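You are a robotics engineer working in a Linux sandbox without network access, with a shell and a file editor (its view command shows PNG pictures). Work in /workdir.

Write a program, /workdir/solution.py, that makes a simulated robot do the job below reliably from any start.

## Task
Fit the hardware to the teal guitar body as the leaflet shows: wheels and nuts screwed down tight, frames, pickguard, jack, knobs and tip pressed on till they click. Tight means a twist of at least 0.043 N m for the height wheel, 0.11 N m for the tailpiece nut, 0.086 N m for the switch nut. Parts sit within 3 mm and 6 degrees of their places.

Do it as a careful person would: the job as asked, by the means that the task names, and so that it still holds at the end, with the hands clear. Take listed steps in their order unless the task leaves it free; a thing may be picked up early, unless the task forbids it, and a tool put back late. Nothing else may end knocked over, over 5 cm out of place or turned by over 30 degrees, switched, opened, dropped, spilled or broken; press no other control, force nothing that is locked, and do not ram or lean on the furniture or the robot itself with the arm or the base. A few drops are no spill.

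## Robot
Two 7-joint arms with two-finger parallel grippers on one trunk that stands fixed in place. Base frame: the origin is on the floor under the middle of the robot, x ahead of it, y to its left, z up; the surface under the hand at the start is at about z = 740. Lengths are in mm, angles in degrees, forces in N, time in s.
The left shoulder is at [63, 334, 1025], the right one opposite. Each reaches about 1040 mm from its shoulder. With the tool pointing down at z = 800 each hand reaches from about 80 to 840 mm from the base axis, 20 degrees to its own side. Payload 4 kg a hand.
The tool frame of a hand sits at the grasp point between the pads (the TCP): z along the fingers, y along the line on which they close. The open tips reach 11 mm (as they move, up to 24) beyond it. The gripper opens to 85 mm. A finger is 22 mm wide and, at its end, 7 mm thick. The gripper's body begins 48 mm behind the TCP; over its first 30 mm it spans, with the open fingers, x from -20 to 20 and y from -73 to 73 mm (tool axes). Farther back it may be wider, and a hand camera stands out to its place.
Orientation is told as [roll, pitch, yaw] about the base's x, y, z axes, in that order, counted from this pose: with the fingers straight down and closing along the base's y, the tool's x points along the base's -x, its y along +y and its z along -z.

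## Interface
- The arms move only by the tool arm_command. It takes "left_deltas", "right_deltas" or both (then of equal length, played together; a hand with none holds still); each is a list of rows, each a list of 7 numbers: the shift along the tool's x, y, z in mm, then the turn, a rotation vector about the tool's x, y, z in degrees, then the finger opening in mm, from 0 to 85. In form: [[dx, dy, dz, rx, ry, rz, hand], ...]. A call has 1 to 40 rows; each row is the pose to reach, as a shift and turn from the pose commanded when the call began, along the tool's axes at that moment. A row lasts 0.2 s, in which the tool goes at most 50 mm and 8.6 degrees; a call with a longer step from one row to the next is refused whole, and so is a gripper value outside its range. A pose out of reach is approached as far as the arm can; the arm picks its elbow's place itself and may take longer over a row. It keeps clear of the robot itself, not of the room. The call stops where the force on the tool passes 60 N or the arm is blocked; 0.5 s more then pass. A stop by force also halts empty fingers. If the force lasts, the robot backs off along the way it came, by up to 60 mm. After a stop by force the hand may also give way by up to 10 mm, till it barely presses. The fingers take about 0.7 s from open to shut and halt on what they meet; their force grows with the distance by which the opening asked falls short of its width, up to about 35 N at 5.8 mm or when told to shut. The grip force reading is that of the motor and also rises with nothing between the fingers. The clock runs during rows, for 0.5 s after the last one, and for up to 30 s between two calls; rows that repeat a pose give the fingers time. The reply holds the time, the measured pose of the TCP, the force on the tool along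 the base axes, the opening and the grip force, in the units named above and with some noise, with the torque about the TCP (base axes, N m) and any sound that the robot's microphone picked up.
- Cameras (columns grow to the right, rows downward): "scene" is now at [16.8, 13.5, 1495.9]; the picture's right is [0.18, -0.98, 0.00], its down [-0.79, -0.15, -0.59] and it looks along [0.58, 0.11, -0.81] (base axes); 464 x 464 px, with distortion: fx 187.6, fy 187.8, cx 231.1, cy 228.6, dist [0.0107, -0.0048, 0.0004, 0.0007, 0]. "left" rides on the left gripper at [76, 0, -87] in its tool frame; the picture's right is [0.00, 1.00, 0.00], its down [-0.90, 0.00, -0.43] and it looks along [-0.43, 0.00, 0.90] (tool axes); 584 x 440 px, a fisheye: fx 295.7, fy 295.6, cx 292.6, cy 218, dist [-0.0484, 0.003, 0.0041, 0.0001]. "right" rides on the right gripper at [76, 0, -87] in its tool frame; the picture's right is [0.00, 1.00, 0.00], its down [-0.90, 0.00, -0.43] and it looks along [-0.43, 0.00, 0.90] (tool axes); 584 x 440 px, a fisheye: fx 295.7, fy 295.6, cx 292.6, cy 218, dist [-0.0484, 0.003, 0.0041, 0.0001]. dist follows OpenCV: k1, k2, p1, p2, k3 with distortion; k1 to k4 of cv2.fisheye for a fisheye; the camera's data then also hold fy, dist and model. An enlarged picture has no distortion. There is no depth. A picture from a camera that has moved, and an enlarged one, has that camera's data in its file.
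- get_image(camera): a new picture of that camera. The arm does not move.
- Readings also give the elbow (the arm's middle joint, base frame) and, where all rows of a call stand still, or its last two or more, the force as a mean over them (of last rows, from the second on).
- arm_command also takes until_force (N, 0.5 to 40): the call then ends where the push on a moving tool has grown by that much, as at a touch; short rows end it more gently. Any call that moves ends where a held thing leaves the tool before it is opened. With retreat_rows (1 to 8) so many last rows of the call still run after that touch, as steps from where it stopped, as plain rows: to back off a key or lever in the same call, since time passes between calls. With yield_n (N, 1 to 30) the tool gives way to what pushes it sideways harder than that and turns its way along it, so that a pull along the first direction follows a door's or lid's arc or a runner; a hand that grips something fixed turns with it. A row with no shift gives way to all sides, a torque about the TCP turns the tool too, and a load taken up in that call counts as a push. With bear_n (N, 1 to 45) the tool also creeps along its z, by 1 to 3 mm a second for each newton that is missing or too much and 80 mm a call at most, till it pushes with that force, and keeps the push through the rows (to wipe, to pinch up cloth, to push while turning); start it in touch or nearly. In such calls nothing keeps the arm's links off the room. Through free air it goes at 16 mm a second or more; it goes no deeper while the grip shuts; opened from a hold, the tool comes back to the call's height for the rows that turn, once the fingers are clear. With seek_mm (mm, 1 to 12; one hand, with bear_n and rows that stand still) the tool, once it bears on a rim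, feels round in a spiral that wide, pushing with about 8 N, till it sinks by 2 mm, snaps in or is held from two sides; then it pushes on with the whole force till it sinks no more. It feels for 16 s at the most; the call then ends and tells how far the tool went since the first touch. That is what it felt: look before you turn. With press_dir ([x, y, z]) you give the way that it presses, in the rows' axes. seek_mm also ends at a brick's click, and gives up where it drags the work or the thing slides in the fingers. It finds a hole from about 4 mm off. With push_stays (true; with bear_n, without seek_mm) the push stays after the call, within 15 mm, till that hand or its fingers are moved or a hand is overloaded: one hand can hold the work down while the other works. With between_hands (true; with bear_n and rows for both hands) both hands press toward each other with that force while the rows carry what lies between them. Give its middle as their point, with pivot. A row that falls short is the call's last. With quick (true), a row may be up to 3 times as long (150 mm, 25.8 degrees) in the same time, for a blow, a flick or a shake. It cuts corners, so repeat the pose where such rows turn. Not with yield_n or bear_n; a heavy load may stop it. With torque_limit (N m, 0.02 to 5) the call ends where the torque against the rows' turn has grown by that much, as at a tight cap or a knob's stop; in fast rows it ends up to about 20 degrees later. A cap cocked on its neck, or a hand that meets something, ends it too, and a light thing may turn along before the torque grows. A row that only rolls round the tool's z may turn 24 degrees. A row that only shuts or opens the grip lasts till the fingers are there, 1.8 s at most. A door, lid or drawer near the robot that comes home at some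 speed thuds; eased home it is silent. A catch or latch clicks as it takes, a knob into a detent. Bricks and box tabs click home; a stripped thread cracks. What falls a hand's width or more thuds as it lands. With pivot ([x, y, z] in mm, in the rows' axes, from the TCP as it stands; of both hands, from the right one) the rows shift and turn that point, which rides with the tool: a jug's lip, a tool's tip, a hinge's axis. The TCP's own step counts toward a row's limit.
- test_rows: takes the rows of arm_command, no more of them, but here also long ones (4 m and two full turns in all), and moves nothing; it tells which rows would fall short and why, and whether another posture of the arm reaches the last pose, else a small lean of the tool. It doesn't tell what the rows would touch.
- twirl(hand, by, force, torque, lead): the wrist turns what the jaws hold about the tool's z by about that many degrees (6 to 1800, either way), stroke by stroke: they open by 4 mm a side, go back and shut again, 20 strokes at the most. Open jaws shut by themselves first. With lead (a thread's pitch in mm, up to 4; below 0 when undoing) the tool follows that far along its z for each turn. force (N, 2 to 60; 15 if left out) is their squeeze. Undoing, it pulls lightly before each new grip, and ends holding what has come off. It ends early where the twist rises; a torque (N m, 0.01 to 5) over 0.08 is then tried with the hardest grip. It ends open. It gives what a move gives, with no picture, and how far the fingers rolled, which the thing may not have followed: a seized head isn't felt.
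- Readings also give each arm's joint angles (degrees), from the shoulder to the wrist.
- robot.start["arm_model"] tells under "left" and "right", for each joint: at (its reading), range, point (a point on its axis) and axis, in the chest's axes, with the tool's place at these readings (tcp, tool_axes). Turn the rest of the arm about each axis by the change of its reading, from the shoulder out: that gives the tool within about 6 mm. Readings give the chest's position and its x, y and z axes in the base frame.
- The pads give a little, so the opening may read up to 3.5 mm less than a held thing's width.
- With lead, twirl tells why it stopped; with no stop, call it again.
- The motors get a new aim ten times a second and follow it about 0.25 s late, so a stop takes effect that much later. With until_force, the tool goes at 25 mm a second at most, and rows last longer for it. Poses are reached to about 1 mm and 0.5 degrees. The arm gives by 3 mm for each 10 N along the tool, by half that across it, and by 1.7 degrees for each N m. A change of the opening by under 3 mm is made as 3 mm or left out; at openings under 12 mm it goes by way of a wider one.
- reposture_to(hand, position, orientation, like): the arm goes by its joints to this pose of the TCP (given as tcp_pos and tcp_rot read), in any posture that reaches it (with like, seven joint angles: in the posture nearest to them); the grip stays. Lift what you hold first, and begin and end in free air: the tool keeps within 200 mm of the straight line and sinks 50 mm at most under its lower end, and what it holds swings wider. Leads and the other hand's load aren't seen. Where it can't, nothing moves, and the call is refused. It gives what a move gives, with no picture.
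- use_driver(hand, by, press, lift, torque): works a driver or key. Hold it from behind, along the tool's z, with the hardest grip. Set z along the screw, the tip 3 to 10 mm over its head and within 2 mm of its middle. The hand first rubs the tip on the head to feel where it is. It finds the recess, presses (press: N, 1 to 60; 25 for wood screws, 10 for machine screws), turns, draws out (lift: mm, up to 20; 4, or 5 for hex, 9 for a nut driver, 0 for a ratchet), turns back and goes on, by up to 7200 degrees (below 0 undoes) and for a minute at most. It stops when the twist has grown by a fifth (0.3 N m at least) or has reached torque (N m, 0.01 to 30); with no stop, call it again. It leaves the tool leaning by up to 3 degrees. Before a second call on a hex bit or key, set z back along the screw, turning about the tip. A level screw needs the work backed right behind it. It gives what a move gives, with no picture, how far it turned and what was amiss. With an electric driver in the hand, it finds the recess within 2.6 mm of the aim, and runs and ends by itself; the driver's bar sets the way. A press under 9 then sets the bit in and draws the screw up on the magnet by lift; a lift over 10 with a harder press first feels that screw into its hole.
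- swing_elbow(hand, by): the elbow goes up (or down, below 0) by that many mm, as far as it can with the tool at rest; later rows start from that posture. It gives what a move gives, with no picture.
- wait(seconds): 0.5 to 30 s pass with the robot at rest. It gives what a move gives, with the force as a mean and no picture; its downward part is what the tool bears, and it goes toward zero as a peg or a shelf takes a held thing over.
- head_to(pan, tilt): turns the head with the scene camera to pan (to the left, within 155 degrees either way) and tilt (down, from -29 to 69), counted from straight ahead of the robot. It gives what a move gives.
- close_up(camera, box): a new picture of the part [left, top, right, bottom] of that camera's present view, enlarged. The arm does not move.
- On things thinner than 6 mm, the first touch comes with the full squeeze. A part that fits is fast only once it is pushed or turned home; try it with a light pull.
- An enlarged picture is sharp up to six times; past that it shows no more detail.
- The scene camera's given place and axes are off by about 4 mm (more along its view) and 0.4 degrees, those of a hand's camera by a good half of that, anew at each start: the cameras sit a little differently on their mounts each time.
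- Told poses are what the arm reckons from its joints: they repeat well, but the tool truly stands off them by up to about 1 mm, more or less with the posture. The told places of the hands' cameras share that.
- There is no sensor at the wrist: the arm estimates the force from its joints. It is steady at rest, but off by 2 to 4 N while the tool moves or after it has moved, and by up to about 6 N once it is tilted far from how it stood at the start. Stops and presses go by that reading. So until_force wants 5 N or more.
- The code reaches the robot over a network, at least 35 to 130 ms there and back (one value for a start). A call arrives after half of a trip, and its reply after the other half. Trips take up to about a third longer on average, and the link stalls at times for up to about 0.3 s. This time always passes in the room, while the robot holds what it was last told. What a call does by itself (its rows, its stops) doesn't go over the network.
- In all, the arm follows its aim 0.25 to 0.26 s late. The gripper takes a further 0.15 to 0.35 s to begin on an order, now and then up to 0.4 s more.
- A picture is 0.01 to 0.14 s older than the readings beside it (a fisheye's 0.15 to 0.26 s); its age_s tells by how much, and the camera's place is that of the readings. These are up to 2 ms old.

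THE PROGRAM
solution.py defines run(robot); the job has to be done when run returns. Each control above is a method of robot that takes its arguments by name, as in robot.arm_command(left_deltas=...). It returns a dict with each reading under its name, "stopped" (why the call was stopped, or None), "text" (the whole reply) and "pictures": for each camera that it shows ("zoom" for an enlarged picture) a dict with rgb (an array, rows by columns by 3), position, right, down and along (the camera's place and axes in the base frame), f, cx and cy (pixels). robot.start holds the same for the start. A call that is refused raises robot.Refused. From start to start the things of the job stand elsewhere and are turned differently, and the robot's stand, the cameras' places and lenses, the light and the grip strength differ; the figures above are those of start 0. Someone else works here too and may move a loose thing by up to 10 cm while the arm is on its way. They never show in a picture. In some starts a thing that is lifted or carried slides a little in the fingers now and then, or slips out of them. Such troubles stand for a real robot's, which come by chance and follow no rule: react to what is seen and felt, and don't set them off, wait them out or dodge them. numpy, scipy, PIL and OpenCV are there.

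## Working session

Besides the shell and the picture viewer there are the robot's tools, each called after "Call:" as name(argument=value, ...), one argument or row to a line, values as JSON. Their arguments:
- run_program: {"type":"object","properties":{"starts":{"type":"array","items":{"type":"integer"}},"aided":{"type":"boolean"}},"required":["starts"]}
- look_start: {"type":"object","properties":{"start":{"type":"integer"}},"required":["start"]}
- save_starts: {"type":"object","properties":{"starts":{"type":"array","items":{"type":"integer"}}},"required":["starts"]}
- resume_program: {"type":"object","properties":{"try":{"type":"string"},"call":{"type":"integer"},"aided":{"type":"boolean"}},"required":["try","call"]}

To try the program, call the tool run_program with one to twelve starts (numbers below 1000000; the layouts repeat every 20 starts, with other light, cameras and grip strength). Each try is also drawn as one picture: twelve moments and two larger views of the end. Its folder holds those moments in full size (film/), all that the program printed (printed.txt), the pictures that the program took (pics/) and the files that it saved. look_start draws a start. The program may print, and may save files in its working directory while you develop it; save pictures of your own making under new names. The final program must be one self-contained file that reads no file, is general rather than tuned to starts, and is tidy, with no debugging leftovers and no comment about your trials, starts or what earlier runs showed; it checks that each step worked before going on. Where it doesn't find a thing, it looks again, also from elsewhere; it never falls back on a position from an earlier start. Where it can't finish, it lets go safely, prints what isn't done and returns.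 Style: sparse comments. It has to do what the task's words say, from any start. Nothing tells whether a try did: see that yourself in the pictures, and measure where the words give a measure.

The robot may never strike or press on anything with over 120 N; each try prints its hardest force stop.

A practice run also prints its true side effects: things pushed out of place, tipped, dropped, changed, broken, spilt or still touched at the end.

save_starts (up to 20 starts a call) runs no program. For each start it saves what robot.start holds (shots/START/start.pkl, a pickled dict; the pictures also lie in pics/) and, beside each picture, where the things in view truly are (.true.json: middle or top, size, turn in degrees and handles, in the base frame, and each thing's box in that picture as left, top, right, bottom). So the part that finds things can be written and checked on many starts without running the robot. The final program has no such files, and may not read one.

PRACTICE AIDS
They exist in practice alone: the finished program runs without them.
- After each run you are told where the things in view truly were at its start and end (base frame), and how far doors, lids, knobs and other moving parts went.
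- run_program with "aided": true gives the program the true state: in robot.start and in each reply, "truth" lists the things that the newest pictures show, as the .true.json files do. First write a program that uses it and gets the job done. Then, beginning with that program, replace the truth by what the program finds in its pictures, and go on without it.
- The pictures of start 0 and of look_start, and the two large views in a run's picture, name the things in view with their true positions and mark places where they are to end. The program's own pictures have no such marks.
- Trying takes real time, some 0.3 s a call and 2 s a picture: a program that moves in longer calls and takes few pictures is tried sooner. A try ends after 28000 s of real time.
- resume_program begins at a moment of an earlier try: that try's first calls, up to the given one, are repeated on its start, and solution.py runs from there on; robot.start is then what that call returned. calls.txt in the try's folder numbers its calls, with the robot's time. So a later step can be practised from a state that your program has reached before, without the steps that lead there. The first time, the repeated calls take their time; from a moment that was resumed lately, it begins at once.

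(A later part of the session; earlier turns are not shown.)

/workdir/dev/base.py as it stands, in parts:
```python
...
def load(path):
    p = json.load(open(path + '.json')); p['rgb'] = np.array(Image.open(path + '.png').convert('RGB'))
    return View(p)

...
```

```bash
cd /workdir/dev; cat p5_job.py | head -260
```

```text
# ---------------------------------------------------------------- looking

class Looker:
    """Moves the hands about the bench and finds out what is where."""

    def __init__(self, robot):
        self.robot, self.bench, self.heard = robot, Bench(), []
        self.arms = [Arm(robot, side, self.heard) for side in ("right", "left")]
        self.shifts = itertools.cycle([(0, 0), (40, 30), (-40, -50), (50, -40), (-30, 60)])

    def travel(self, arm, goal, opening=None):
        for other in self.arms:
            if other is not arm and goal is not arm.home:
                self.park(other)
        frames = self.bench.way(arm, goal, opening or 0)
        arm.follow(frames + [goal], opening)

    def park(self, arm):
        if norm(arm.frame[:3, 3] - arm.home[:3, 3]) > 30:
            self.travel(arm, arm.home)
        if arm.tangled():
            arm.untangle()

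    def overlook(self, middle, height, arms=None):
        options = [(*self.bench.vantage(arm, middle, height), arm) for arm in arms or self.arms]
        _, hand, arm = min(options, key=lambda option: option[0] + norm(option[2].frame[:3, 3] - middle) / 30)
        if hand is not None:
            self.travel(arm, hand, None if arm.load else 85)
            return arm

    def head_plan(self, middle, half, grain):
        lens = self.robot.get_image(camera="scene")["pictures"]["scene"]
        picture = enlarge(self.robot, "scene", lens, told_camera(lens), patch(middle, half))
        return Plan(picture, told_camera(picture), middle, half, grain)

    def find_body(self):
        for pan, tilt in ((0, 54), (25, 50), (-25, 50)):
            self.robot.head_to(pan=pan, tilt=tilt)
            plan = self.head_plan(np.array([*540 * heading(pan + 6), TABLE + BODY_HEIGHT]), (330, 430), 1.25)
            teal = np.float32((plan.tone[..., 1] < -0.25) & plan.valid)[::4, ::4] - 0.25
            guesses = []
            for yaw in range(0, 360, 5):
                stamp = np.zeros((105, 105), np.float32)
                cv2.fillPoly(stamp, [np.int32(carry(pose(yaw=yaw), at_height(OUTLINE, 0))[:, 1::-1] / 5 + 52.5)], 1)
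                cover = cv2.filter2D(teal, -1, stamp, borderType=cv2.BORDER_CONSTANT) / stamp.sum()
                guesses.append((cover.max(), pose(plan.spot(4 * np.argwhere(cover == cover.max())[0]), yaw)))
            cover, guess = best_of(guesses)
            shape = self.bench.shape().rim(OUTLINE, -1.5)
            score, guess = plan.scan(shape, swung(guess, range(-10, 11)), 30, 2.5)[0]
            if cover > 0.35 and score > 0.3:
                self.bench.body = fit([(plan, shape)], guess, [5, 5, 0, 0, 0, 3], (4, 2, 2))[0]
                return
        raise Setback("the guitar body was not found")

    def find_leaflet(self):
        behind = raised(self.bench.body, -BODY_HEIGHT) @ pose([250, 0, 0])
        plan = self.head_plan(carry(behind, [50, 0, 130]), (330, 400), 1.5)
        shape = leaflet_shape()
        frames = [behind @ pose([*shift, 0], yaw) for shift in grid((-60, -20, 20, 60), range(-120, 121, 40))
                  for yaw in range(-21, 22, 2)]
        guess = plan.scan(shape, frames, 24, 4.5)[0][1]
        self.bench.leaflet = fit([(plan, shape)], guess, [9, 9, 0, 0, 0, 3], (6, 4, 3, 2))[0]

    def overlook_body(self, arms=None):
        bench, shape = self.bench, self.bench.shape().rim(OUTLINE, -1.5)
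        arm = self.overlook(bench.body[:3, 3], 270, arms)
        if arm:
            plan = arm.look(bench.body[:3, 3], 330, 0.9, zoom=False)
            score, guess = plan.scan(shape, swung(bench.body, range(-30, 31)), 105, 2.7)[0]
            if score > 0.35:
                bench.body = fit([(plan, shape)], guess, [5, 5, 0, 0, 0, 3], (3, 2, 1.5, 1.5))[0]
                return
        raise Setback("the guitar body was lost from sight")

    def sight_site(self, arm, site):
        """Measures the body afresh; gives its frame as told by the site's own edges."""
        bench, shape, at = self.bench, self.bench.shape(), np.array([*site.at, 0])
        level = pose([*carry(bench.body, at)[:2], TABLE + BODY_HEIGHT], yaw_of(bench.body))
        blockers = [(arm.load.kind.shape, arm.frame @ arm.load.frame)] if arm.load else []
        plan = arm.look(level[:3, 3] + 5 * UP, 90, 0.2, blockers=blockers)
        score, guess = best_of((score - 0.03 * abs(yaw), frame) for yaw in (0, -1, 1)
                               for score, frame in plan.scan(shape, [level @ pose(yaw=yaw) @ pose(-at)], 6, 0.6))
        if score < 0.42:
            self.overlook_body([arm])
            raise Setback("the body was not where it had been seen")
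        bench.body = fit([(plan, shape)], guess, [3, 3, 0.3, 0.05, 0.05, 0.5], about=at)[0]
        slack = [1, 1, 0, 0, 0, 0.5 * bool(site.kind.period)]
        return fit([(plan, bench.marks(site))], bench.body, slack, (1, 0.6, 0.4, 0.3), about=at)[0]

    def examine(self, arm, guess):
        """Takes a close look at a supposed part; gives the part that lies there, or None."""
        bench, kind, middle = self.bench, guess.kind, guess.middle()
        rivals = [(other, other.rests[0]) for other in KINDS if not (other is kind or other.period or kind.period)]
        rivals += [(kind, rest) for rest in kind.rests if kind in bench.upset]
        distance, floor = norm(carry(arm.frame, arm.mount[:3, 3]) - middle), bench.floor(middle)
        plan = arm.look(middle, max(kind.radius, RING.radius) + 14, max(kind.grain, distance / 1800))
        yaw = np.degrees(np.arctan2(guess.frame[1, 0], guess.frame[0, 0]))
        sways = np.arange(-3, 4) * 60 / kind.radius if kind.period or guess.tilt() else [0]
        options = [(kind, [frame @ pose(-middle) @ guess.frame for frame in swung(pose(middle), sways)])]
        for rival, rest in rivals:
            spot = plan.spot(plan.cell(middle), floor + Part(rival, rest).middle()[2])
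            options.append((rival, rival.turns(pose([*spot[:2], floor], yaw), rest, 1.2)))
        found = [(0, None)]
        for n, (rival, frames) in enumerate(options):
            score, frame = plan.scan(rival.shape, frames, 8, 0.5 + rival.radius / 150)[0]
            part, expected = Part(rival, frame), n == 0 and guess in bench.loose
            least = rival.match - bool(part.tilt()) * (0.18 if expected else 0.05)
            if score > least and rival.tint(*part.tone(plan)) and plan.shows(part.middle()[None]).all():
                found.append((score + 0.02 * expected, part))
        part = best_of(found)[1]
        if part:
            slack = [3, 3, 0.1, 0, 0, 3 * bool(kind.period or part.tilt())]
            shift, support = fit([(plan, Shape().join(part.kind.shape, part.frame))], pose(), slack, about=part.middle())
            part.frame, part.support = shift @ part.frame, support.min()
            if not part.tilt():
                part.paleness = np.dot(part.tone(plan), [1, 0, 3])
        return part

    def missing(self):
        seen = [part.kind for part in self.bench.loose + self.bench.mounted() + [arm.load for arm in self.arms] if part]
        return [kind for kind in KINDS if seen.count(kind) < sum(site.kind is kind for site in STEPS)]

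    def hints(self, plan, kind, tiles):
        """Yields (score, part) for the likeliest places of a kind in a wide view."""
        bench, upset = self.bench, kind in self.bench.upset
        for tile, rest in itertools.product(tiles, kind.rests if upset else kind.rests[:1]):
            floors = [bench.floor(tile + shift) for shift in grid((-50, 0, 50), (-50, 0, 50))]
            for level in (TABLE, TABLE + BODY_HEIGHT)[:1 + upset]:
                if any(abs(floor - level) < 9 for floor in floors):
                    for score, frame in plan.scan(kind.outline, kind.turns(pose([*tile, level]), rest, 3.8), 50, 1.6):
                        middle = Part(kind, frame).middle()
                        rise = bench.floor(middle) - level
                        if abs(rise) < 9 and not bench.screens(middle, plan.eye):
                            yield score, Part(kind, raised(frame, rise))

    def scout(self, arm, middle, half, least):
        """Looks a stretch of the bench over for the parts that are still missing."""
        bench = self.bench
        plan = arm.look(middle, np.add(half, 90), 0.8, zoom=False)
        plan.blockers = []
        tiles = middle[:2] + grid(*(np.arange(50 - size, size, 100) for size in half))
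        for kind in sorted(self.missing(), key=lambda kind: -kind.radius):
            vain = []
            for score, hint in sorted(self.hints(plan, kind, tiles), key=lambda hint: -hint[0]):
                if score < least or kind not in self.missing() or len(vain) > (4 if kind in bench.upset else 1):
                    break
                if not bench.taken(hint.middle()) and not any(other.covers(hint.middle()) for other in vain):
                    if not self.accept(self.examine(arm, hint)):
                        vain.append(hint)

    def accept(self, part, least=0.33):
        bench = self.bench
        if part and part.kind in self.missing() and not bench.taken(part.middle()):
            (bench.add if bench.trust(part) > least else bench.doubtful.append)(part)
        return part in bench.loose

    def seek(self, part):
        """Looks for a part round the place where it last was."""
        middle = np.array([*part.middle()[:2], TABLE])
        arm = part.kind in self.missing() and self.overlook(middle, 300)
        if arm:
            self.scout(arm, middle, (150, 150), 0.33)

    def sweep(self, least):
        shift = next(self.shifts)
        for x, y in ((-85, -400), (215, -400), (215, 0), (-85, 0), (-85, 400), (215, 400)):
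            middle = carry(self.bench.mat, [x + shift[0], y + shift[1], -BODY_HEIGHT])
            arm = self.missing() and self.overlook(middle, 380)
            if arm:
                self.scout(arm, middle, (150, 200), least)

    def search(self):
        """Looks everywhere for the missing parts and, failing that, makes do with the faint finds."""
        self.sweep(0.33)
        doubtful, self.bench.doubtful = self.bench.doubtful, []
        for part in sorted(doubtful, key=self.bench.trust, reverse=True):
            self.accept(part, -np.inf)

    def survey(self):
        bench = self.bench
        for arm in self.arms[::-1]:
            self.park(arm)
        self.find_body()
        self.find_leaflet()
        for arm in self.arms[::-1]:
            for x, y in ((0, 330), (-60, 260), (0, 100), (80, 380)):
                if self.overlook(carry(bench.body, [x, y * arm.sign, 0]), 280, [arm]) and arm.calibrate():
                    break
        self.overlook_body()
        bench.mat = bench.body
        self.sweep(0.5)
        self.search()


# ---------------------------------------------------------------- the job

ATTEMPTS = 12
NUDGES = [np.sqrt(k) * heading(137.5 * k - 105) * [0.42, 0.3] + [0.2, 0] for k in range(16)]


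class Fitter(Looker):
    def choose(self, site):
        """The arm and the loose part that suit a site best."""
        for again in (False, True):
            if again:
                self.search()
            parts = [part for part in self.bench.loose if part.kind is site.kind]
            if site.kind is PICKUP:  # the cream one comes first
                parts = [] if PICKUP in self.missing() else [max(parts, key=lambda part: part.paleness)]
            options = [(self.bench.grasp(arm, part, site)[0] + norm(arm.frame[:3, 3] - part.middle()) / 150, arm, part)
                       for part in parts for arm in self.arms]
            for cost, arm, part in cheapest_first(options):
                if cost < np.inf:
                    return arm, part
        for part in parts:
            self.bench.refute(part)
        raise Setback(f"no hand can get at the {site.kind.name}" if parts else f"the {site.kind.name} was not found")

    def pick(self, arm, part, site):
        bench, kind = self.bench, part.kind
        _, hold, width = bench.grasp(arm, part, site)
        part.tried.append(part.frame @ hold)
        self.travel(arm, part.frame @ hold @ pose(APPROACH * UP), width + GAPE)
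        found = self.examine(arm, part)
        if not (found and found.kind is kind and norm(found.middle() - part.middle()) < 6
                and angle_between(found.frame, part.frame) < 12):
            bench.refute(part)
            self.accept(found)
            arm.lost = part
            raise Setback(f"the {kind.name} was not where it had been seen")
        part.frame = found.frame
        hand = part.frame @ hold
        arm.move(hand @ pose([0, 0, 26]), step=25)
        if arm.feel(hand, 9, 4) and arm.frame[2, 3] > hand[2, 3] + 2:
            raise Setback(f"the fingers met something beside the {kind.name}")
        arm.fingers(0)
        if abs(arm.width - width) > 4:
            bench.refute(part)
            arm.lost = part
            raise Setback(f"the fingers did not close on the {kind.name}")
        bench.loose.remove(part)
        held = inverse(arm.frame) @ part.frame
        held[1, 3] = inverse(hold)[1, 3]
        arm.load, arm.span = Part(kind, held), width
        arm.load.ready = not part.tilt()
        arm.move(raised(arm.aim, 12), step=12)

    def sight_load(self, arm):
        """Measures how the part sits in the fingers, where it may have slid or swung."""
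        kind, hand = arm.load.kind, arm.frame
        shape, middle = Shape().join(kind.shape, arm.load.frame), arm.load.middle()
        plan = arm.look(carry(hand, middle), kind.radius + 14, kind.grain)
        pads, hand = pose([0, 0, 3 - tip_depth(arm.span)]), arm.frame

        def moved(*spans):
            return [raised(hand, z) @ pads @ pose(axes=turn(angles)) @ inverse(pads)
                    for z, *angles in itertools.product(*spans)]

        slides = np.arange(-10.5, 5, 1.5)
```

```bash
cd /workdir/dev; cat p5_job.py | tail -n +261
```

```text
        guesses = [(0, [hand], 1.5, [2, 1, 0.2, 0.3, 0.5, 1])]
        if kind.period:
            guesses += [(0.06, moved(slides, [0], range(-24, 25, 3), [0]), 6, [3] * 6),
                        (0.06, moved([0], range(-15, 16, 3), range(-6, 7, 3), range(-8, 9)), 6, [3] * 6)]
        else:  # the tilt of a small round part hardly shows, so it takes strong evidence
            guesses += [(0.1, moved(slides, [0], [0], [0]), 1.5, [1, 1, 3, 0.3, 0.5, 1]),
                        (0.2, moved(slides, [0], range(-40, 41, 5), [0]), 6, [3, 1, 3, 0.3, 5, 1])]
        _, frame, slack = best_of((score - handicap, frame, slack) for handicap, frames, reach, slack in guesses
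                                  for score, frame in plan.scan(shape, frames, reach, 0.5))
        frame = fit([(plan, shape)], frame, slack, about=middle)[0]
        arm.load.frame = inverse(hand) @ frame @ arm.load.frame

    def release(self, arm):
        load, arm.load = arm.load, None
        arm.fingers(arm.span + 7)
        return Part(load.kind, arm.frame @ load.frame)

    def upright_arm(self, site, preferred):
        """An arm that reaches a site with its fingers straight down."""
        place = carry(self.bench.body, [*site.at, 0])[:2]
        return min(self.arms, key=lambda arm: max(norm(place - arm.shoulder[:2]), 695) - (arm is preferred))

    def lay(self, arm, frame):
        hand = frame @ inverse(arm.load.frame)
        self.travel(arm, raised(hand, 30))
        arm.move(raised(hand, 12), step=15)
        arm.feel(raised(hand, -6), 6, 1.2)
        kind = self.release(arm).kind
        self.bench.add(Part(kind, frame))
        self.bench.upset.add(kind)
        arm.move(arm.aim @ pose([0, 0, 40]), step=20)

    def lodgings(self, arm, taker):
        """Yields frames at which the load can be set down in reach of the taker, upright and near ones first."""
        bench, kind = self.bench, arm.load.kind
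        load = Part(kind, arm.frame @ arm.load.frame)
        spots = sorted(bench.free_spots(kind.radius), key=lambda spot: norm(spot - load.middle()) / 4 + sum(
            max(0, abs(norm(spot[:2] - other.shoulder[:2]) - 500) - 150) for other in (arm, taker)))
        for tilt in kind.tilts[:kind.tilts.index(load.tilt()) + 1]:
            rest, twins = kind.rest(tilt), swung(arm.load.frame, range(0, 360, kind.period or 15))
            arm.load.frame = min(twins, key=lambda held: tilt_of(rest @ inverse(held)))
            for spot in spots[:20] + spots[20::1 + len(spots) // 60]:
                frames = [frame @ rest for frame in swung(pose(spot), range(0, 360, 15))]
                frames = bench.settings(arm, arm.load, arm.span, frames, drop=kind.stand)
                yield from frames[::3] if kind.period or tilt else frames[:1]

    def set_down(self, arm, site):
        """Leaves the load where a hand can take it better."""
        taker = self.upright_arm(site, arm)
        for frame in self.lodgings(arm, taker):
            part = Part(site.kind, frame)
            if self.bench.grasp(taker, part, site)[0] < (DETOUR if part.tilt() else 10):
                return self.lay(arm, frame)
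        raise Setback(f"there is no room to set the {site.kind.name} down")

    def insert(self, arm, site):
        """Slides the load into its place and lets go."""
        bench, hover = self.bench, max(site.entry + 20, 38)
        spot = inverse(bench.body) @ bench.seatings(arm, arm.load, arm.span, site)[0]

        def hand(body, height, nudge=(0, 0)):
            frame = body @ raised(spot, height - site.caught) @ inverse(arm.load.frame)
            return pose(turn([0, 0, yaw_of(frame)]) @ [*nudge, 0]) @ frame

        self.travel(arm, bench.peek(arm, hand(bench.body, hover), site))
        body = self.sight_site(arm, site)
        arm.move(hand(body, hover), step=25)
        self.sight_load(arm)
        self.heard.clear()
        for nudge in NUDGES:
            arm.move(hand(body, site.entry + 4, nudge), step=15)
            arm.feel(hand(body, site.caught - 5, nudge), 7, 1.4)
            height = (inverse(body) @ arm.frame @ arm.load.frame)[2, 3]
            if height < site.seat - 2.5:
                break
            if height < site.caught + min(2.5, (site.entry - site.caught) / 2):
                bench.placed = Part(self.release(arm).kind, spot)
                return
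            arm.move(raised(arm.aim, site.entry + 5 - height), step=10)
        arm.load.ready = bool(site.kind.stand)  # a thin part is hard to pick up again
        raise Setback(f"the {site.kind.name} did not slide into its place")

    def press(self, arm, site):
        """Presses a part home from above with the fingertips."""
        kind, body = site.kind, self.bench.body
        yaw = yaw_of(inverse(body) @ arm.aim)
        yaw = site.yaw + 180 * round((yaw - site.yaw) / 180) if kind.period else yaw
        touch = body @ pose([*site.at, site.caught + kind.height - kind.boss + tip_depth(kind.thumbs)], yaw)
        push = np.array([*-0.3 * arm.outward(touch[:3, 3]), -1])  # a pressing arm gives outward as well as up
        over = pose(-5 * push) @ touch
        arm.move(raised(arm.aim, over[2, 3] + 3 - arm.aim[2, 3]), step=12)
        arm.move(over, kind.thumbs)
        for force in (30, 40):
            arm.feel(pose(33 * push) @ touch, force, 1.5)
            arm.move(over, step=10)
            if self.heard[-1:] in (["snap"], ["click"]):
                return
        raise Setback(f"the {kind.name} did not click")

    def screw(self, arm, site):
        """Turns a wheel or nut down stroke by stroke, till it resists with more than the twist asked."""
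        kind = site.kind
        axis = self.bench.body @ pose([*site.at, site.seat + kind.grip + 0.3 + tip_depth(kind.width)])
        if kind is NUT:  # the tailpiece's bar leaves room only for short strokes with the fingers' edges
            holds, angles = swung(pose([6.5 * np.sign(site.at[0]), 0, 0]), (0, 180)), np.linspace(25, -25, 3)
        else:
            holds, angles = swung(pose(), range(0, 360, 15)), np.linspace(105, -105, 10)
        hold = min(holds, key=lambda hold: arm.strain(axis @ hold))
        wide, shut = kind.width + 7, kind.width - site.squeeze

        def hand(angle):
            return axis @ pose(yaw=angle) @ hold

        def wind(path, openings, **options):
            if arm.send([hand(angle) for angle in path], openings, touching=True, **options):
                raise Setback(f"the hand met something while turning the {kind.name}")

        def resistance(angle):
            wind(angle - np.array([0, 4, 7, 10]), 0)
            gripped = arm.twist(axis[:3, 3])
            arm.fingers(wide)
            return gripped - arm.twist(axis[:3, 3])

        above = raised(hand(angles[1]), 24)
        clear = raised(arm.aim, above[2, 3] - arm.aim[2, 3])
        arm.follow(between(arm.aim, clear, 12) + arm.route(clear, above, 12) + [above], wide)
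        if arm.feel(hand(angles[1]), 9, 4):
            raise Setback(f"the fingers met something beside the {kind.name}")
        wind(angles[[0, 0]], wide, quick=True)
        cycle, grips = [*angles, *angles[::-1]], [shut] * len(angles) + [wide] * len(angles)
        lead, placed = site.pitch * np.ptp(angles) / 360, self.bench.placed
        strokes, twists = round((placed.frame[2, 3] - site.seat) / lead), []
        for _ in range(10):
            while strokes > 0:
                count = min(strokes, 40 // len(cycle))
                wind(cycle * count, grips * count, quick=True)
                strokes, twists = strokes - count, []
                placed.frame[2, 3] = max(site.seat, placed.frame[2, 3] - count * lead)
            # The twist that the fingers keep up depends on how they lie on the facets.
            twists = twists[-4:] + [resistance(angles[0] - 10 * k) for k in range(4)]
            if len(twists) == 8 and np.mean(twists) > 0.06 and sorted(twists)[-2] > site.twist + 0.02:
                return
            wind(angles[0] - np.array([20, 0]), wide, quick=True)
            strokes = 0 if np.mean(twists[-4:]) > 0.04 else int(220 / np.ptp(angles))
        raise Setback(f"the {kind.name} did not get tight")

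    def sees_placed(self, arm, site):
        bench, kind, frame = self.bench, site.kind, self.bench.placed.frame
        frames = [bench.body @ raised(frame, rise) for rise in (0, site.seat - frame[2, 3])]
        plan = arm.look(Part(kind, frames[0]).middle(), kind.radius + 14, kind.grain,
                        blockers=[(bench.shape().block(MAT, -40, 0), bench.body)])
        return plan.scan(kind.shape, frames, 3, 0.5 + kind.radius / 150)[0][0] > 0.55

    def visit(self, arm, site):
        """Goes over a part that is not fastened yet, and makes sure that it is still there."""
        bench, kind = self.bench, site.kind
        self.travel(arm, min(swung(bench.body @ site.frame(85), (0, 180)), key=arm.effort), max(40, kind.width + 7))
        if not self.sees_placed(arm, site):
            arm.lost, bench.placed = Part(kind, bench.body @ bench.placed.frame), None
            raise Setback(f"the {kind.name} has left its place")
        self.sight_site(arm, site)

    def deliver(self, site):
        for _ in range(6):
            arm = next((arm for arm in self.arms if arm.load), None)
            if not arm:
                arm, part = self.choose(site)
                self.pick(arm, part, site)
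            if arm.load.ready and self.bench.seatings(arm, arm.load, arm.span, site):
                self.insert(arm, site)
                return arm
            self.set_down(arm, site)
        raise Setback(f"the {site.kind.name} cannot be held the way that its place needs")

    def resume(self, site):
        self.overlook_body()
        place = carry(self.bench.body, [*site.at, 0])
        arm = self.upright_arm(site, min(self.arms, key=lambda arm: norm(arm.frame[:3, 3] - place)))
        self.visit(arm, site)
        return arm

    def fasten(self, arm, site):
        bench, kind = self.bench, site.kind
        if (site.clicks or site.pitch) and self.upright_arm(site, arm) is not arm:
            arm = self.upright_arm(site, arm)
            self.visit(arm, site)
        if site.clicks:
            self.press(arm, site)
        if site.pitch:
            self.screw(arm, site)
        bench.placed.frame[2, 3] = site.seat
        arm.move(raised(arm.aim, bench.body[2, 3] + 85 - arm.aim[2, 3]), max(arm.opening, kind.width + 7), step=20)
        if not self.sees_placed(arm, site):
            raise Setback(f"the {kind.name} is not seen in its place")
        bench.fitted, bench.placed = bench.mounted(), None

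    def recover(self):
        for arm in self.arms:
            if arm.frame[2, 3] < self.bench.floor(arm.frame[:3, 3]) + 70:
                if not arm.load:
                    arm.fingers(arm.width + 7)
                arm.move(raised(arm.aim, 40), step=15)
            if arm.lost:
                part, arm.lost = arm.lost, None
                self.seek(part)
            if arm.tangled() and not arm.load:
                self.park(arm)

    def complete(self, site):
        for _ in range(ATTEMPTS):
            try:
                self.recover()
                return self.fasten(self.resume(site) if self.bench.placed else self.deliver(site), site)
            except (Setback, self.robot.Refused) as setback:
                trouble = setback
                self.bench.upset.add(site.kind)
        raise trouble

    def work(self):
        self.survey()
        for site in STEPS:
            self.complete(site)

    def unload(self, arm):
        """Sets down what a hand still holds, if need be right below it."""
        if arm.load:
            for frame in self.lodgings(arm, arm):
                return self.lay(arm, frame)
            arm.feel(raised(arm.aim, TABLE - arm.aim[2, 3]), 6, 3)
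            self.release(arm)


def run(robot):
    fitter = Fitter(robot)
    tidying = [functools.partial(action, arm) for action in (fitter.unload, fitter.park) for arm in fitter.arms]
    for stage in (fitter.work, *tidying):
        try:
            stage()
        except (Setback, robot.Refused) as setback:
            print(f"Stopped: {setback}.")
    left = [site.kind.name for site in STEPS[len(fitter.bench.fitted):]]
    print(f"Not fitted: {', '.join(left)}." if left else "All the hardware is fitted.")
```

```bash
cd /workdir/dev; cat mk.sh rec.py hook.py; cat rg.sh ev.sh vw.py; ls ../runs | tail -14
```

```text
#!/bin/sh
# mk.sh [extra python line ...] : dev build
cd /workdir/dev; cat p1_vision.py p2_models.py p3_arm.py p4_bench.py p5_job.py rec.py hook.py > ../solution.py
for l in "$@"; do printf '%s\n' "$l" >> ../solution.py; done
(cd /tmp && python3 /workdir/solution.py)
import pickle, time, os
np.set_printoptions(suppress=True,linewidth=200,precision=2)
LOG=open('log.txt','w',buffering=1)
def log(*a): print(*a,file=LOG)
TRUTH={}; NEW=[]
class Spy:
    def __init__(s,robot): s._r=robot; s.start=robot.start; s.Refused=robot.Refused; s.n=0; s._see(robot.start)
    def _see(s,r):
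        if r.get('truth'):
            NEW[:]=r['truth']
            for t in r['truth']:
                if 'centre' in t: TRUTH[t['name'],tuple(t['centre'])]=(s.n,t)
    def __getattr__(s,name):
        def call(**kw):
            s.n+=1
            r=getattr(s._r,name)(**kw); s._see(r)
            k=kw.get('hand') or ('left' if 'left_deltas' in kw else 'right' if 'right_deltas' in kw else getattr(s,'__dict__').get('k','left')); s.k=k
            if k+'_tcp_pos' in r:
                extra=[l.split('; the commanded')[0].replace('the force on the tool changed by as much as was asked','TOUCH') for l in r['text'].split('\n') if not l.startswith(('t:','left_','right_','chest','head')) and 'joints allow' not in l]
                opts={a:(f'{len(b)}r w{b[-1][6]:.0f}' if a.endswith('deltas') else b) for a,b in kw.items() if a!='hand'}
                log(f"  #{s.n} {r['t']} {k[0]}",name if name!='arm_command' else '',*[f'{b}' if a.endswith('deltas') else f'{a}={b}' for a,b in opts.items()],'>',*r[k+'_tcp_pos'],'|',*r[k+'_tcp_rot'],'F',*r[k+'_wrist_force'],'Mz',r[k+'_moment'][2],'w',r[k+'_gripper_width'],r[k+'_grip_force'],'q7',r[k+'_joint angles'][6],'ez',round(r[k+'_elbow'][2]),*extra)
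            return r
        return call
def pack(p):
    return {**p,'rgb':cv2.imencode('.png',p['rgb'])[1]}
exec(open('/workdir/dev/dbg.py').read())
import traceback, copyreg
IMS=[]; LOOKS=[]; CUR={}; DEPTH=[0]
SH={id(k.shape):k.name for k in KINDS[::-1]}
def rel(f): return f'{f[:3,3]} {turn_of(f)}'
def flush_look():
    if CUR.get('plan') is not None:
        txt=f"{CUR['n']} {CUR['tag']} "+' '.join(f'{n[:3]}{n[-2:]}:{s:.2f}' for n,s in sorted(CUR['scores'],key=lambda x:-x[1])[:2])
        IMS.append(draw(CUR['plan'],CUR['items'][-1:] if CUR['tag']!='scout' else [(p.kind.shape,p.frame) for p in JOB.bench.loose],300,txt)); k=(len(IMS)-1)//24
        sheet(IMS[k*24:],6,f'sheet{k}.jpg')
        if CUR['tag']!='scout': log('  LOOK',txt,*CUR['notes'])
        LOOKS.append({a:b for a,b in CUR.items() if a not in('plan','items')}); pickle.dump(LOOKS,open('looks.pkl','wb'))
    CUR.clear()
_init=Plan.__init__
def init(self,picture,camera,middle,half,grain,blockers=()):
    flush_look(); _init(self,picture,camera,middle,half,grain,blockers)
    tag=[f.name for f in traceback.extract_stack() if f.name not in('look','init','head_plan','w')][-1]
    arm=min(JOB.arms,key=lambda a:norm(a.frame[:3,3]-camera[:3,3]))
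    CUR.update(plan=self,n=JOB.robot.n,tag=tag,scores=[],items=[],notes=[],pic={**picture,'rgb':cv2.imencode('.jpg',picture['rgb'],[1,97])[1]},args=(camera,middle,half,grain),hand=arm.frame,width=arm.width,body=JOB.bench.body,fits=[],load=arm.load and (arm.load.kind.name,arm.load.frame),fitted=[(p.kind.name,p.frame) for p in JOB.bench.mounted()])
Plan.__init__=init
_scan=Plan.scan
def scan(self,shape,frames,*a,**k):
    r=_scan(self,shape,frames,*a,**k)
    if CUR.get('plan') is self and CUR['tag']!='scout':
        if r[0][0]>=max([s for _,s in CUR['scores']],default=0): CUR['items'].append((shape,r[0][1]))
        CUR['scores'].append((SH.get(id(shape),'other'),r[0][0]))
    return r
Plan.scan=scan
_fit=fit
def fit(sights,frame,*a,**k):
    r=_fit(sights,frame,*a,**k)
    if CUR.get('plan') is sights[-1][0]:
        CUR['items'].append((sights[-1][1],r[0])); CUR['fits'].append((SH.get(id(sights[-1][1]),'other'),r[0])); CUR['notes']=[f'fit {r[1].min():.2f}',rel(r[0])]
        if CUR['tag']=='examine': CUR['notes'][1:]=[]
    return r
fit.__name__='fit'
def show(x):
    if isinstance(x,Arm): return x.side
    if isinstance(x,Site): return f'{x.kind.name}@{tuple(map(float,x.at))}'
    if isinstance(x,Part): return f'{x.kind.name}{x.frame[:3,3].round(1)}'+(f'/{x.tilt()}/{np.degrees(np.arctan2(x.frame[1,0],x.frame[0,0])):.0f}' if x.tilt() else '')
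    if isinstance(x,np.ndarray) and x.shape==(4,4): return rel(x)
    if isinstance(x,tuple): return ' '.join(map(show,x))
    return str(x)
def trace(cls,name):
    if not hasattr(cls,name): return
    f=getattr(cls,name)
    def w(self,*a,**k):
        if name=='complete': save(self)
        if name not in QUIET: flush_look(); log('>',name,*map(show,a),f'[{time.time()-T0:.0f}s]')
        try: r=f(self,*a,**k)
        except Exception as e:
            flush_look()
            if not getattr(e,'told',0): log('!!',name,repr(e)); e.told=1
            raise
        if name=='examine' and r: CUR['notes'].append(f"tone {np.array(r.tone(CUR['plan']))}"); CUR['fits'].append((r.kind.name,r.frame))
        flush_look()
        if name=='sight_load' and a[0].load: log('  HELD',rel(a[0].load.frame))
        if name=='examine': log('  EXAM',show(a[1]),'->',show(r))
        if name=='sight_site' and r is not None: log('  LOCAL',rel(inverse(self.bench.body@a[1].frame(0))@r@a[1].frame(0)))
        if name=='sight_site' and r is not None: SITE[:]=r,a[1]
        if name=='release': SITE.clear()
        if name=='release': log('  FOOT',rel(inverse(self.bench.body)@r.frame))
        if name=='fasten':
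            B=self.bench.body; log('  TRUTH',[(t['name'],carry(inverse(B),t['centre']).round(1).tolist(),[round(z-787,1) for z in t['foot_top_z']],t['tilt'],t['yaw']) for t in NEW if t['name'] in NAMES and norm(carry(inverse(B),t['centre'])[:2]-a[1].at)<12])
        return r
    setattr(cls,name,w)
_tw=Arm.twist
def twist(self,p):
    r=_tw(self,p)
    if self.opening>20: log('  TWIST',round(getattr(self,'last',0)-r,3))
    self.last=r; return r
Arm.twist=twist
_feel=Arm.feel
def foot(a): return (inverse(JOB.bench.body)@a.frame@a.load.frame)[:3,3]
def feel(self,*a):
    r=_feel(self,*a)
    if self.load and SITE:
        f=(inverse(SITE[0])@self.frame@self.load.frame)[:3,3]-[*SITE[1].at,0]; log('  FELT',SITE[1].kind.name.replace(' ','_'),self.side,*(turn([0,0,-yaw_of(inverse(SITE[0])@self.frame)])@f).round(2),round(f[2]-SITE[1].caught,1))
    return r
Arm.feel=feel
SITE=[]
QUIET=('examine','sight_load','sight_site','release','fasten','sees_placed')
for n in 'complete survey sweep scout seek pick set_down insert lay press screw resume visit'.split()+list(QUIET): trace(Fitter,n)
class Pk(pickle.Pickler):
    def persistent_id(s,o):
        if isinstance(o,Kind): return ('kind',o.name)
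        if isinstance(o,Part): return ('part',o.kind.name,o.frame.tolist())
class Upk(pickle.Unpickler):
    def persistent_load(s,p):
        k=[k for k in KINDS if k.name==p[1]][0]
        return k if p[0]=='kind' else Part(k,np.array(p[2]))
def save(job):
    Pk(open(f'state{job.robot.n}.pkl','wb')).dump((job.bench.__dict__,[{k:v for k,v in a.__dict__.items() if k!='robot'} for a in job.arms]))
def restore(job,fn):
    b,arms=Upk(open(fn,'rb')).load(); job.bench=Bench(); job.bench.__dict__.update(b); job.arms=[]
    for d in arms: a=Arm.__new__(Arm); a.__dict__.update(d); a.robot=job.robot; job.arms.append(a)
def run(robot):
    global JOB,T0
    T0=time.time(); robot=Spy(robot)
    try:
        if robot.start['t']>0:
            JOB=Fitter.__new__(Fitter); JOB.robot=robot; restore(JOB,STATE); robot.n=int(STATE.split('state')[-1][:-4])
        else: JOB=Fitter(robot)
        MAIN(JOB); log('END OK')
    except Exception: log(traceback.format_exc()); print('FAILED')
    flush_look(); save(JOB); log('real',time.time()-T0,'fitted',len(JOB.bench.fitted),'missing',[k.name for k in JOB.missing()])
ATTEMPTS=8; ONLY=range(99)
def MAIN(job):
    job.survey()
    for i,site in enumerate(STEPS):
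        if i not in ONLY: continue
        try: job.complete(site)
        except Exception as e:
            log('SKIPPED',show(site),traceback.format_exc(limit=-2)); print('SKIPPED',show(site),e); put_away(job)
    put_away(job)
def put_away(job):
    job.bench.fitted,job.bench.placed=job.bench.mounted(),None
    for f in (job.unload,job.park):
        for a in job.arms: f(a)
#!/bin/sh
# rg.sh run from to [width] : all log lines between two calls (max 70 lines)
awk -v a=$2 -v b=$3 '/^  #/{n=substr($1,2)+0} (n>=a&&n<=b&&!/wait seconds/&&!/EXAM/)' /workdir/runs/$1/log.txt | sed 's/  */ /g;s/stopped in row/row/;s/(left hand): //;s/(right hand): //;s/until_force/uf/;s/ Mz.* w / w /;s/q7.*ez [0-9]*//;s/\[ /[/g;s/quick=True/Q/' | cut -c1-${4:-140} | head -70
#!/bin/sh
# ev.sh RUN_startN pattern : event lines of one step (from its '> complete' on)
awk -v p="$2" '/^> complete|^TOPPLE/{on=($0~p)} on' /workdir/runs/$1/log.txt | grep -E '^(!!|TOPPLE|> (pick|lay|set_down|insert|seek|sweep))|EXAM.*-> [a-z]|FOOT|snap|thud|LOOK.*examine.*fit' | sed -E 's/  */ /g; s/\[[0-9]+s\]//; s/@\([^)]*\)//; s/\.[0-9]+ / /g3; s/Setback//' | cut -c1-130
# vw.py size run:n[,n..] ... : redraw logged looks
for f in ('p1_vision','p2_models','p3_arm','p4_bench','dbg'): exec(open('/workdir/dev/'+f+'.py').read())
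K={k.name:k for k in KINDS}
def looks(r): return {c['n']:c for c in pickle.load(open(f'/workdir/runs/{r}/looks.pkl','rb'))}
def plan_of(c): return Plan(un(c['pic']),*c['args'],[(gripper_shape(c['width']),c['hand'])])
def shape_of(c):
    b=Bench(); b.fitted=[Part(K[n],f) for n,f in c['fitted']]; return b.shape()
if __name__=='__main__':
    ims=[]; size=int(sys.argv[1])
    for a in sys.argv[2:]:
        r,ns=a.split(':'); L=looks(r)
        for n in ns.split(','):
            c=L[min(L,key=lambda k:abs(k-abs(int(n))))]; it=[(K[k].shape if k in K else shape_of(c),f) for k,f in c['fits'][-1:]]
            if c['tag']=='sight_load': it=[(K[c['load'][0]].shape,c['fits'][-1][1]@c['load'][1])]
            if c['tag']=='inspect': it=[]
            if not it and c['tag']=='sight_site': it=[(shape_of(c),c['body'])]
            ims.append(draw(plan_of(c),it if int(n)>0 else [],size,f"{r} {n} {c['tag']}"))
    sheet(ims,min(len(ims),1800//size))
030_start8
031_start123
032_start118
032_start120
032_start122
032_start123
032_start125
032_start126
032_start127
032_start129
032_start130
032_start131
032_start132
032_start137
```

```bash
cd /workdir/dev; ./rg.sh 032_start120 255 350 170 | grep -v "^ *send" | head -70
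```

```text
 #255 526.1 l 4r w0 > 550.2 134.0 822.6 | 0.0 -0.2 165.4 F 1.2 0.8 0.3 w 17.5 41.4 
 #256 527.4 l 2r w25 > 550.4 133.2 823.1 | 0.1 -0.2 164.9 F 1.9 0.5 -0.7 w 24.3 0.0 
 TWIST 0.258
 #257 528.8 l 2r w25 Q > 550.9 129.1 823.4 | 0.0 -0.1 -155.4 F 3.3 2.4 -1.0 w 24.3 0.1 
 #258 530.5 l 4r w0 > 550.3 130.5 822.5 | 0.1 -0.2 -164.9 F 0.9 1.2 0.1 w 17.5 42.4 
 #259 531.7 l 2r w25 > 550.1 130.3 823.6 | 0.2 -0.2 -165.4 F 1.3 1.4 -0.3 w 24.3 0.0 
 TWIST 0.171
 #260 533.6 l 4r w0 > 550.6 131.8 822.5 | 0.0 -0.4 -174.7 F 1.8 1.8 -2.0 w 17.9 41.7 
 #261 534.9 l 2r w25 > 550.7 131.3 822.7 | 0.0 -0.4 -175.3 F 1.3 0.4 -2.3 w 24.7 0.0 
 TWIST 0.17
 #262 537.1 l 4r w0 > 549.9 133.0 822.6 | 0.2 -0.1 174.6 F -0.5 3.2 -1.7 w 17.5 41.2 
 #263 538.4 l 2r w25 > 550.2 132.5 822.7 | 0.2 -0.1 174.6 F 0.2 1.8 -1.6 w 24.3 0.0 
 TWIST -0.01
 #264 540.2 l 4r w0 > 550.6 134.2 822.9 | 0.0 -0.2 165.3 F 0.9 2.4 -0.4 w 17.5 41.4 
 #265 541.5 l 2r w25 > 550.8 133.8 823.1 | 0.0 -0.2 164.7 F 1.9 1.0 -0.8 w 25.5 0.1 
 TWIST 0.312
 #266 542.9 l 4r w25 > 550.5 133.6 872.2 | 0.0 -0.2 164.7 F 0.8 -0.5 -0.6 w 25.5 0.0 
 LOOK 268 sees_placed taiut:0.80
 TRUTH [('tailpiece nut', [-41.0, 49.8, 16.0], [9.0, 23.0], 0, -159.0)]
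> complete tailpiece nut@(41.0, 50.0) [920s]
> pick left tailpiece nut[872.2 244.4 740. ] tailpiece nut@(41.0, 50.0) [920s]
 #269 547.1 l 11r w30 > 837.2 243.4 835.9 | 0.1 20.8 179.7 F 2.3 0.5 -1.2 w 30.4 0.0 
 LOOK 271 examine swiip:0.47 taiut:0.42
!! pick Setback('the tailpiece nut was not where it had been seen')
> seek tailpiece nut[872.2 244.4 740. ] [924s]
 #272 550.2 l 6r w85 > 799.9 252.2 932.2 | 1.8 16.0 -179.7 F 4.0 -0.2 1.5 w 85.1 0.0 
> scout left [872.19 244.43 740. ] 150 150 0.33 [926s]
 LOOK 275 examine taiut:0.58 taiut:0.58 fit 0.09 tone [-0.75 0.15 0.28]
 LOOK 276 examine taiut:0.64 taiut:0.64 fit 0.19 tone [-0.72 -0.42 0.07]
 LOOK 277 examine taiut:0.65 taiut:0.64 fit 0.18 tone [-0.64 0.11 0.12]
 LOOK 278 examine taiut:0.62 taiut:0.62 fit 0.10 tone [-0.71 0.1 0.11]
 LOOK 279 examine taiut:0.58 taiut:0.54
> sweep 0.33 [936s]
 #280 558.4 l 24r w85 > 261.0 681.4 1025.3 | -0.4 -0.1 -30.1 F 3.0 2.3 0.4 w 85.1 0.0 
 #281 563.6 r 23r w85 > 434.3 -363.2 1025.4 | 0.5 8.1 179.8 F -0.3 -1.6 -0.7 w 85.1 0.0 
> scout right [473.45 -366.3 740. ] 150 200 0.33 [944s]
 LOOK 284 examine taiut:0.33 taiut:0.33
 LOOK 285 examine taiut:0.34 taiut:0.30
 LOOK 286 examine taiut:0.63 taiut:0.63 fit 0.25 tone [-0.69 0.17 0.11]
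 LOOK 287 examine taiut:0.38 taiut:0.34
 LOOK 288 examine taiut:0.34 taiut:0.34
 #289 569.1 r 10r w85 > 733.9 -365.6 1025.7 | 0.5 8.1 179.7 F 0.1 -1.4 -0.7 w 85.1 0.1 
> scout right [773.45 -366.64 740. ] 150 200 0.33 [958s]
 LOOK 292 examine taiut:0.33 taiut:0.33
 LOOK 293 examine taiut:0.55 taiut:0.52 fit 0.13 tone [-0.16 0.48 0.12]
 LOOK 294 examine taiut:0.32 taiut:0.31
 LOOK 295 examine taiut:0.57 taiut:0.31 fit 0.46 tone [-0.48 0.44 0.27]
> pick right tailpiece nut[791.6 -446.2 748.8]/90/90 tailpiece nut@(41.0, 50.0) [966s]
 #296 574.4 r 8r w30 > 782.7 -446.7 840.3 | -0.1 8.9 -179.7 F -0.2 -0.4 -0.4 w 30.0 0.1 
 LOOK 298 examine taiut:0.47 taiut:0.34 fit 0.48 tone [-0.78 0.43 0.28]
!! pick Setback('the tailpiece nut was not where it had been seen')
> seek tailpiece nut[791.6 -446.2 748.8]/90/90 [972s]
> pick right tailpiece nut[792.1 -453.8 748.9]/90/-179 tailpiece nut@(41.0, 50.0) [972s]
 #299 577.4 r 4r w25 > 781.8 -447.4 840.6 | -0.1 6.1 -179.2 F -0.2 -0.8 -0.9 w 25.1 0.1 
 LOOK 301 examine taiut:0.51 taiut:0.51 fit 0.55 tone [-0.77 0.43 0.28]
 #302 580.0 r 3r w25 > 790.0 -446.9 792.8 | -0.1 5.8 -179.7 F -0.8 -0.7 0.2 w 25.1 0.1 
 #303 582.0 r 7r w25 uf=9 > 793.1 -446.9 766.4 | -0.1 5.7 -179.7 F -0.4 -0.7 0.3 w 25.1 0.0 
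 #304 583.5 r 2r w0 > 792.9 -447.0 766.4 | 0.0 6.1 -179.7 F 0.4 -0.8 0.0 w 0.0 31.7 
!! pick Setback('the fingers did not close on the tailpiece nut')
 #305 584.9 r 2r w7 > 792.9 -447.0 766.4 | 0.0 6.1 -179.7 F 0.4 -1.0 -0.2 w 8.0 0.2 
 #306 586.2 r 4r w7 > 792.7 -447.2 806.2 | 0.0 6.1 -179.7 F 1.5 -0.4 -0.2 w 8.0 0.1 
> seek tailpiece nut[795.5 -454. 748.9]/90/-180 [983s]
 #307 588.2 r 7r w85 > 751.9 -443.0 946.0 | 1.0 7.7 -179.9 F -0.6 -1.0 -1.3 w 85.1 0.1 
> scout right [795.51 -447.03 740. ] 150 150 0.33 [984s]
 LOOK 310 examine taiut:0.64 taiut:0.56 fit 0.52 tone [-0.72 0.46 0.3 ]
> pick right tailpiece nut[804. -448.4 748.9]/90/90 tailpiece nut@(41.0, 50.0) [989s]
 #311 592.4 r 6r w30 > 795.2 -448.7 840.2 | 0.0 8.9 179.9 F 0.8 -0.5 -0.8 w 29.3 0.0 
 LOOK 313 examine taiut:0.44 taiut:0.31
!! pick Setback('the tailpiece nut was not where it had been seen')
> seek tailpiece nut[804. -448.4 748.9]/90/90 [993s]
```

```bash
cd /workdir/dev; ./rg.sh 032_start120 1 110 150 | grep -v "^ #" | grep -E "scout|taiut|sweep" | head -40; grep "EXAM.*tailpiece nut" ../runs/032_start120/log.txt | head -14; python3 vw.py 300 032_start120:271,275,276,277,286,295,298,301,310
```

```text
> sweep 0.5 [51s]
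> scout right [513.51 -316.35 740. ] 150 200 0.5 [53s]
> scout right [813.51 -316.68 740. ] 150 200 0.5 [113s]
 LOOK 50 examine swiip:0.73 taiut:0.38 fit 0.51 tone [-0.6 0.74 1.05]
> scout right [813.95 83.32 740. ] 150 200 0.5 [138s]
 LOOK 60 examine taiut:0.57 swiut:0.54 fit 0.42 tone [-0.49 0.15 0.18]
> scout right [513.95 83.65 740. ] 150 200 0.5 [158s]
> scout left [514.4 483.65 740. ] 150 200 0.5 [182s]
  EXAM tailpiece nut[871.9 245.8 740. ] -> tailpiece nut[872.2 244.4 740. ]
  EXAM tailpiece nut[506.6 377.2 740. ] -> height wheel[505.1 375.5 739.8]
  EXAM tailpiece nut[437.7 622.8 740. ] -> tailpiece nut[434.8 623.2 740. ]
  EXAM height wheel[576.6 557.3 739.8] -> tailpiece nut[575.8 556.6 740. ]
  EXAM tailpiece nut[434.8 623.2 740. ] -> tailpiece nut[434.5 622.6 740. ]
  EXAM tailpiece nut[872.2 244.4 740. ] -> None
  EXAM tailpiece nut[891.6 115.  748.8]/90/-89 -> tailpiece nut[898.6 106.4 748.9]/90/-91
  EXAM tailpiece nut[890.1  99.5 748.8]/90/-89 -> tailpiece nut[890.8 100.1 748.9]/90/-90
  EXAM tailpiece nut[866.8 338.3 748.8]/90/-89 -> tailpiece nut[868.3 338.8 748.8]/90/-93
  EXAM tailpiece nut[866.8 310.4 748.8]/90/-89 -> tailpiece nut[866.8 317.3 748.9]/90/-95
  EXAM tailpiece nut[741.7  97.6 795.8]/90/-139 -> None
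  EXAM tailpiece nut[ 328.2 -273.4  748.8]/90/0 -> None
  EXAM tailpiece nut[ 339.3 -270.9  748.8]/90/25 -> None
  EXAM tailpiece nut[ 323.9 -213.9  748.8]/90/123 -> tailpiece nut[ 318.2 -207.2  748.8]/90/136
```

View /workdir/pics/t.png

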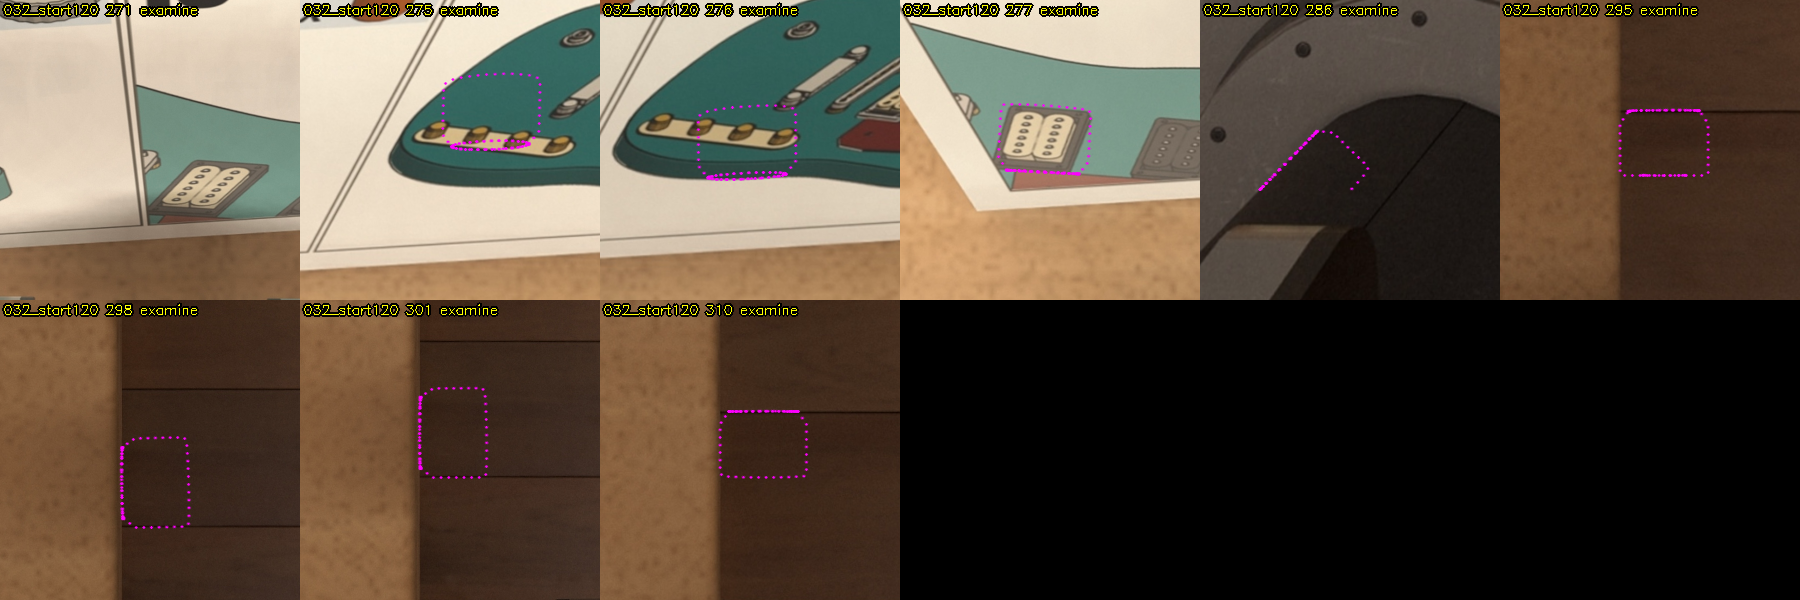

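```bash
cd /workdir/dev; for d in ../runs/032_* ../runs/030_*; do echo -n "$(basename $d) "; grep "find_leaflet" $d/log.txt | cut -c1-120; done; ls ../runs/032_start120 | head -40 | tr '\n' ' '; python3 - <<'E'
import pickle
t=pickle.load(open('truth0.pkl','rb'))
print(type(t), list(t)[:3] if isinstance(t,dict) else len(t))
for k in (0,2,3,5,6,7,9,10,11,12,17,18):
    for x in t[k]:
        if 'leaf' in x['name'] or 'table' in x['name']: print(k,{a:b for a,b in x.items() if a in('name','centre','yaw','size')})
E
```

```text
032_start118   LOOK 12 find_leaflet other:0.64 fit 0.34 [797.71  17.22 740.  ] [-0.    0.    4.77]
032_start120   LOOK 9 find_leaflet other:0.60 fit 0.36 [891.53 146.89 740.  ] [-0.   -0.    2.75]
032_start122   LOOK 9 find_leaflet other:0.64 fit 0.45 [743.55 181.38 740.  ] [-0.   -0.   -8.17]
032_start123   LOOK 9 find_leaflet other:0.66 fit 0.30 [662.2   40.64 740.  ] [0.   0.   0.76]
032_start125   LOOK 9 find_leaflet other:0.67 fit 0.45 [752.56  27.7  740.  ] [ 0.   -0.    8.22]
032_start126   LOOK 11 find_leaflet other:0.68 fit 0.41 [ 808.94 -113.98  740.  ] [-0.   -0.    2.58]
032_start127   LOOK 9 find_leaflet other:0.65 fit 0.44 [820.47  67.3  740.  ] [-0.    0.    6.13]
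032_start129   LOOK 9 find_leaflet other:0.68 fit 0.57 [732.5  176.77 740.  ] [ 0.    0.   -7.36]
032_start130   LOOK 11 find_leaflet other:0.67 fit 0.57 [804.34  -7.66 740.  ] [0.   0.   2.43]
032_start131   LOOK 11 find_leaflet other:0.60 fit 0.31 [864.93 162.6  740.  ] [0.   0.   1.84]
032_start132   LOOK 9 find_leaflet other:0.62 fit 0.47 [726.17  62.76 740.  ] [ 0.   -0.    1.22]
032_start137   LOOK 11 find_leaflet other:0.68 fit 0.44 [724.93 -28.07 740.  ] [ 0.    0.   -7.59]
030_start113   LOOK 11 find_leaflet other:0.70 fit 0.47 [789.71 148.82 740.  ] [0.   0.   6.96]
030_start114   LOOK 11 find_leaflet other:0.69 fit 0.37 [ 762.29 -103.54  740.  ] [0.   0.   3.07]
030_start115   LOOK 11 find_leaflet other:0.60 fit 0.41 [812.68  26.67 740.  ] [-0.    0.    8.22]
030_start116   LOOK 11 find_leaflet other:0.69 fit 0.62 [798.94  54.96 740.  ] [-0.   -0.    5.17]
030_start118   LOOK 12 find_leaflet other:0.63 fit 0.33 [797.    18.51 740.  ] [-0.   -0.    4.83]
030_start119   LOOK 9 find_leaflet other:0.66 fit 0.49 [774.76 141.06 740.  ] [0.   0.   9.45]
030_start121   LOOK 9 find_leaflet other:0.63 fit 0.47 [761.82 169.92 740.  ] [0.   0.   5.02]
030_start123   LOOK 9 find_leaflet other:0.68 fit 0.46 [657.1   42.24 740.  ] [ 0.   -0.    0.71]
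030_start4   LOOK 11 find_leaflet other:0.61 fit 0.39 [742.91 104.59 740.  ] [0.   0.   9.75]
030_start8   LOOK 11 find_leaflet other:0.71 fit 0.49 [765.74 -88.75 740.  ] [-0.   -0.   -3.84]
calls.txt film film.png log.txt looks.pkl pics printed.txt sheet0.jpg sheet1.jpg sheet2.jpg sheet3.jpg sheet4.jpg sheet5.jpg sheet6.jpg sheet7.jpg solution.py state108.pkl state150.pkl state192.pkl state211.pkl state268.pkl state344.pkl state371.pkl state390.pkl state413.pkl state439.pkl state462.pkl state507.pkl state526.pkl state549.pkl state572.pkl state595.pkl state627.pkl state647.pkl state701.pkl state726.pkl state89.pkl <class 'dict'> [0, 1, 2]
```

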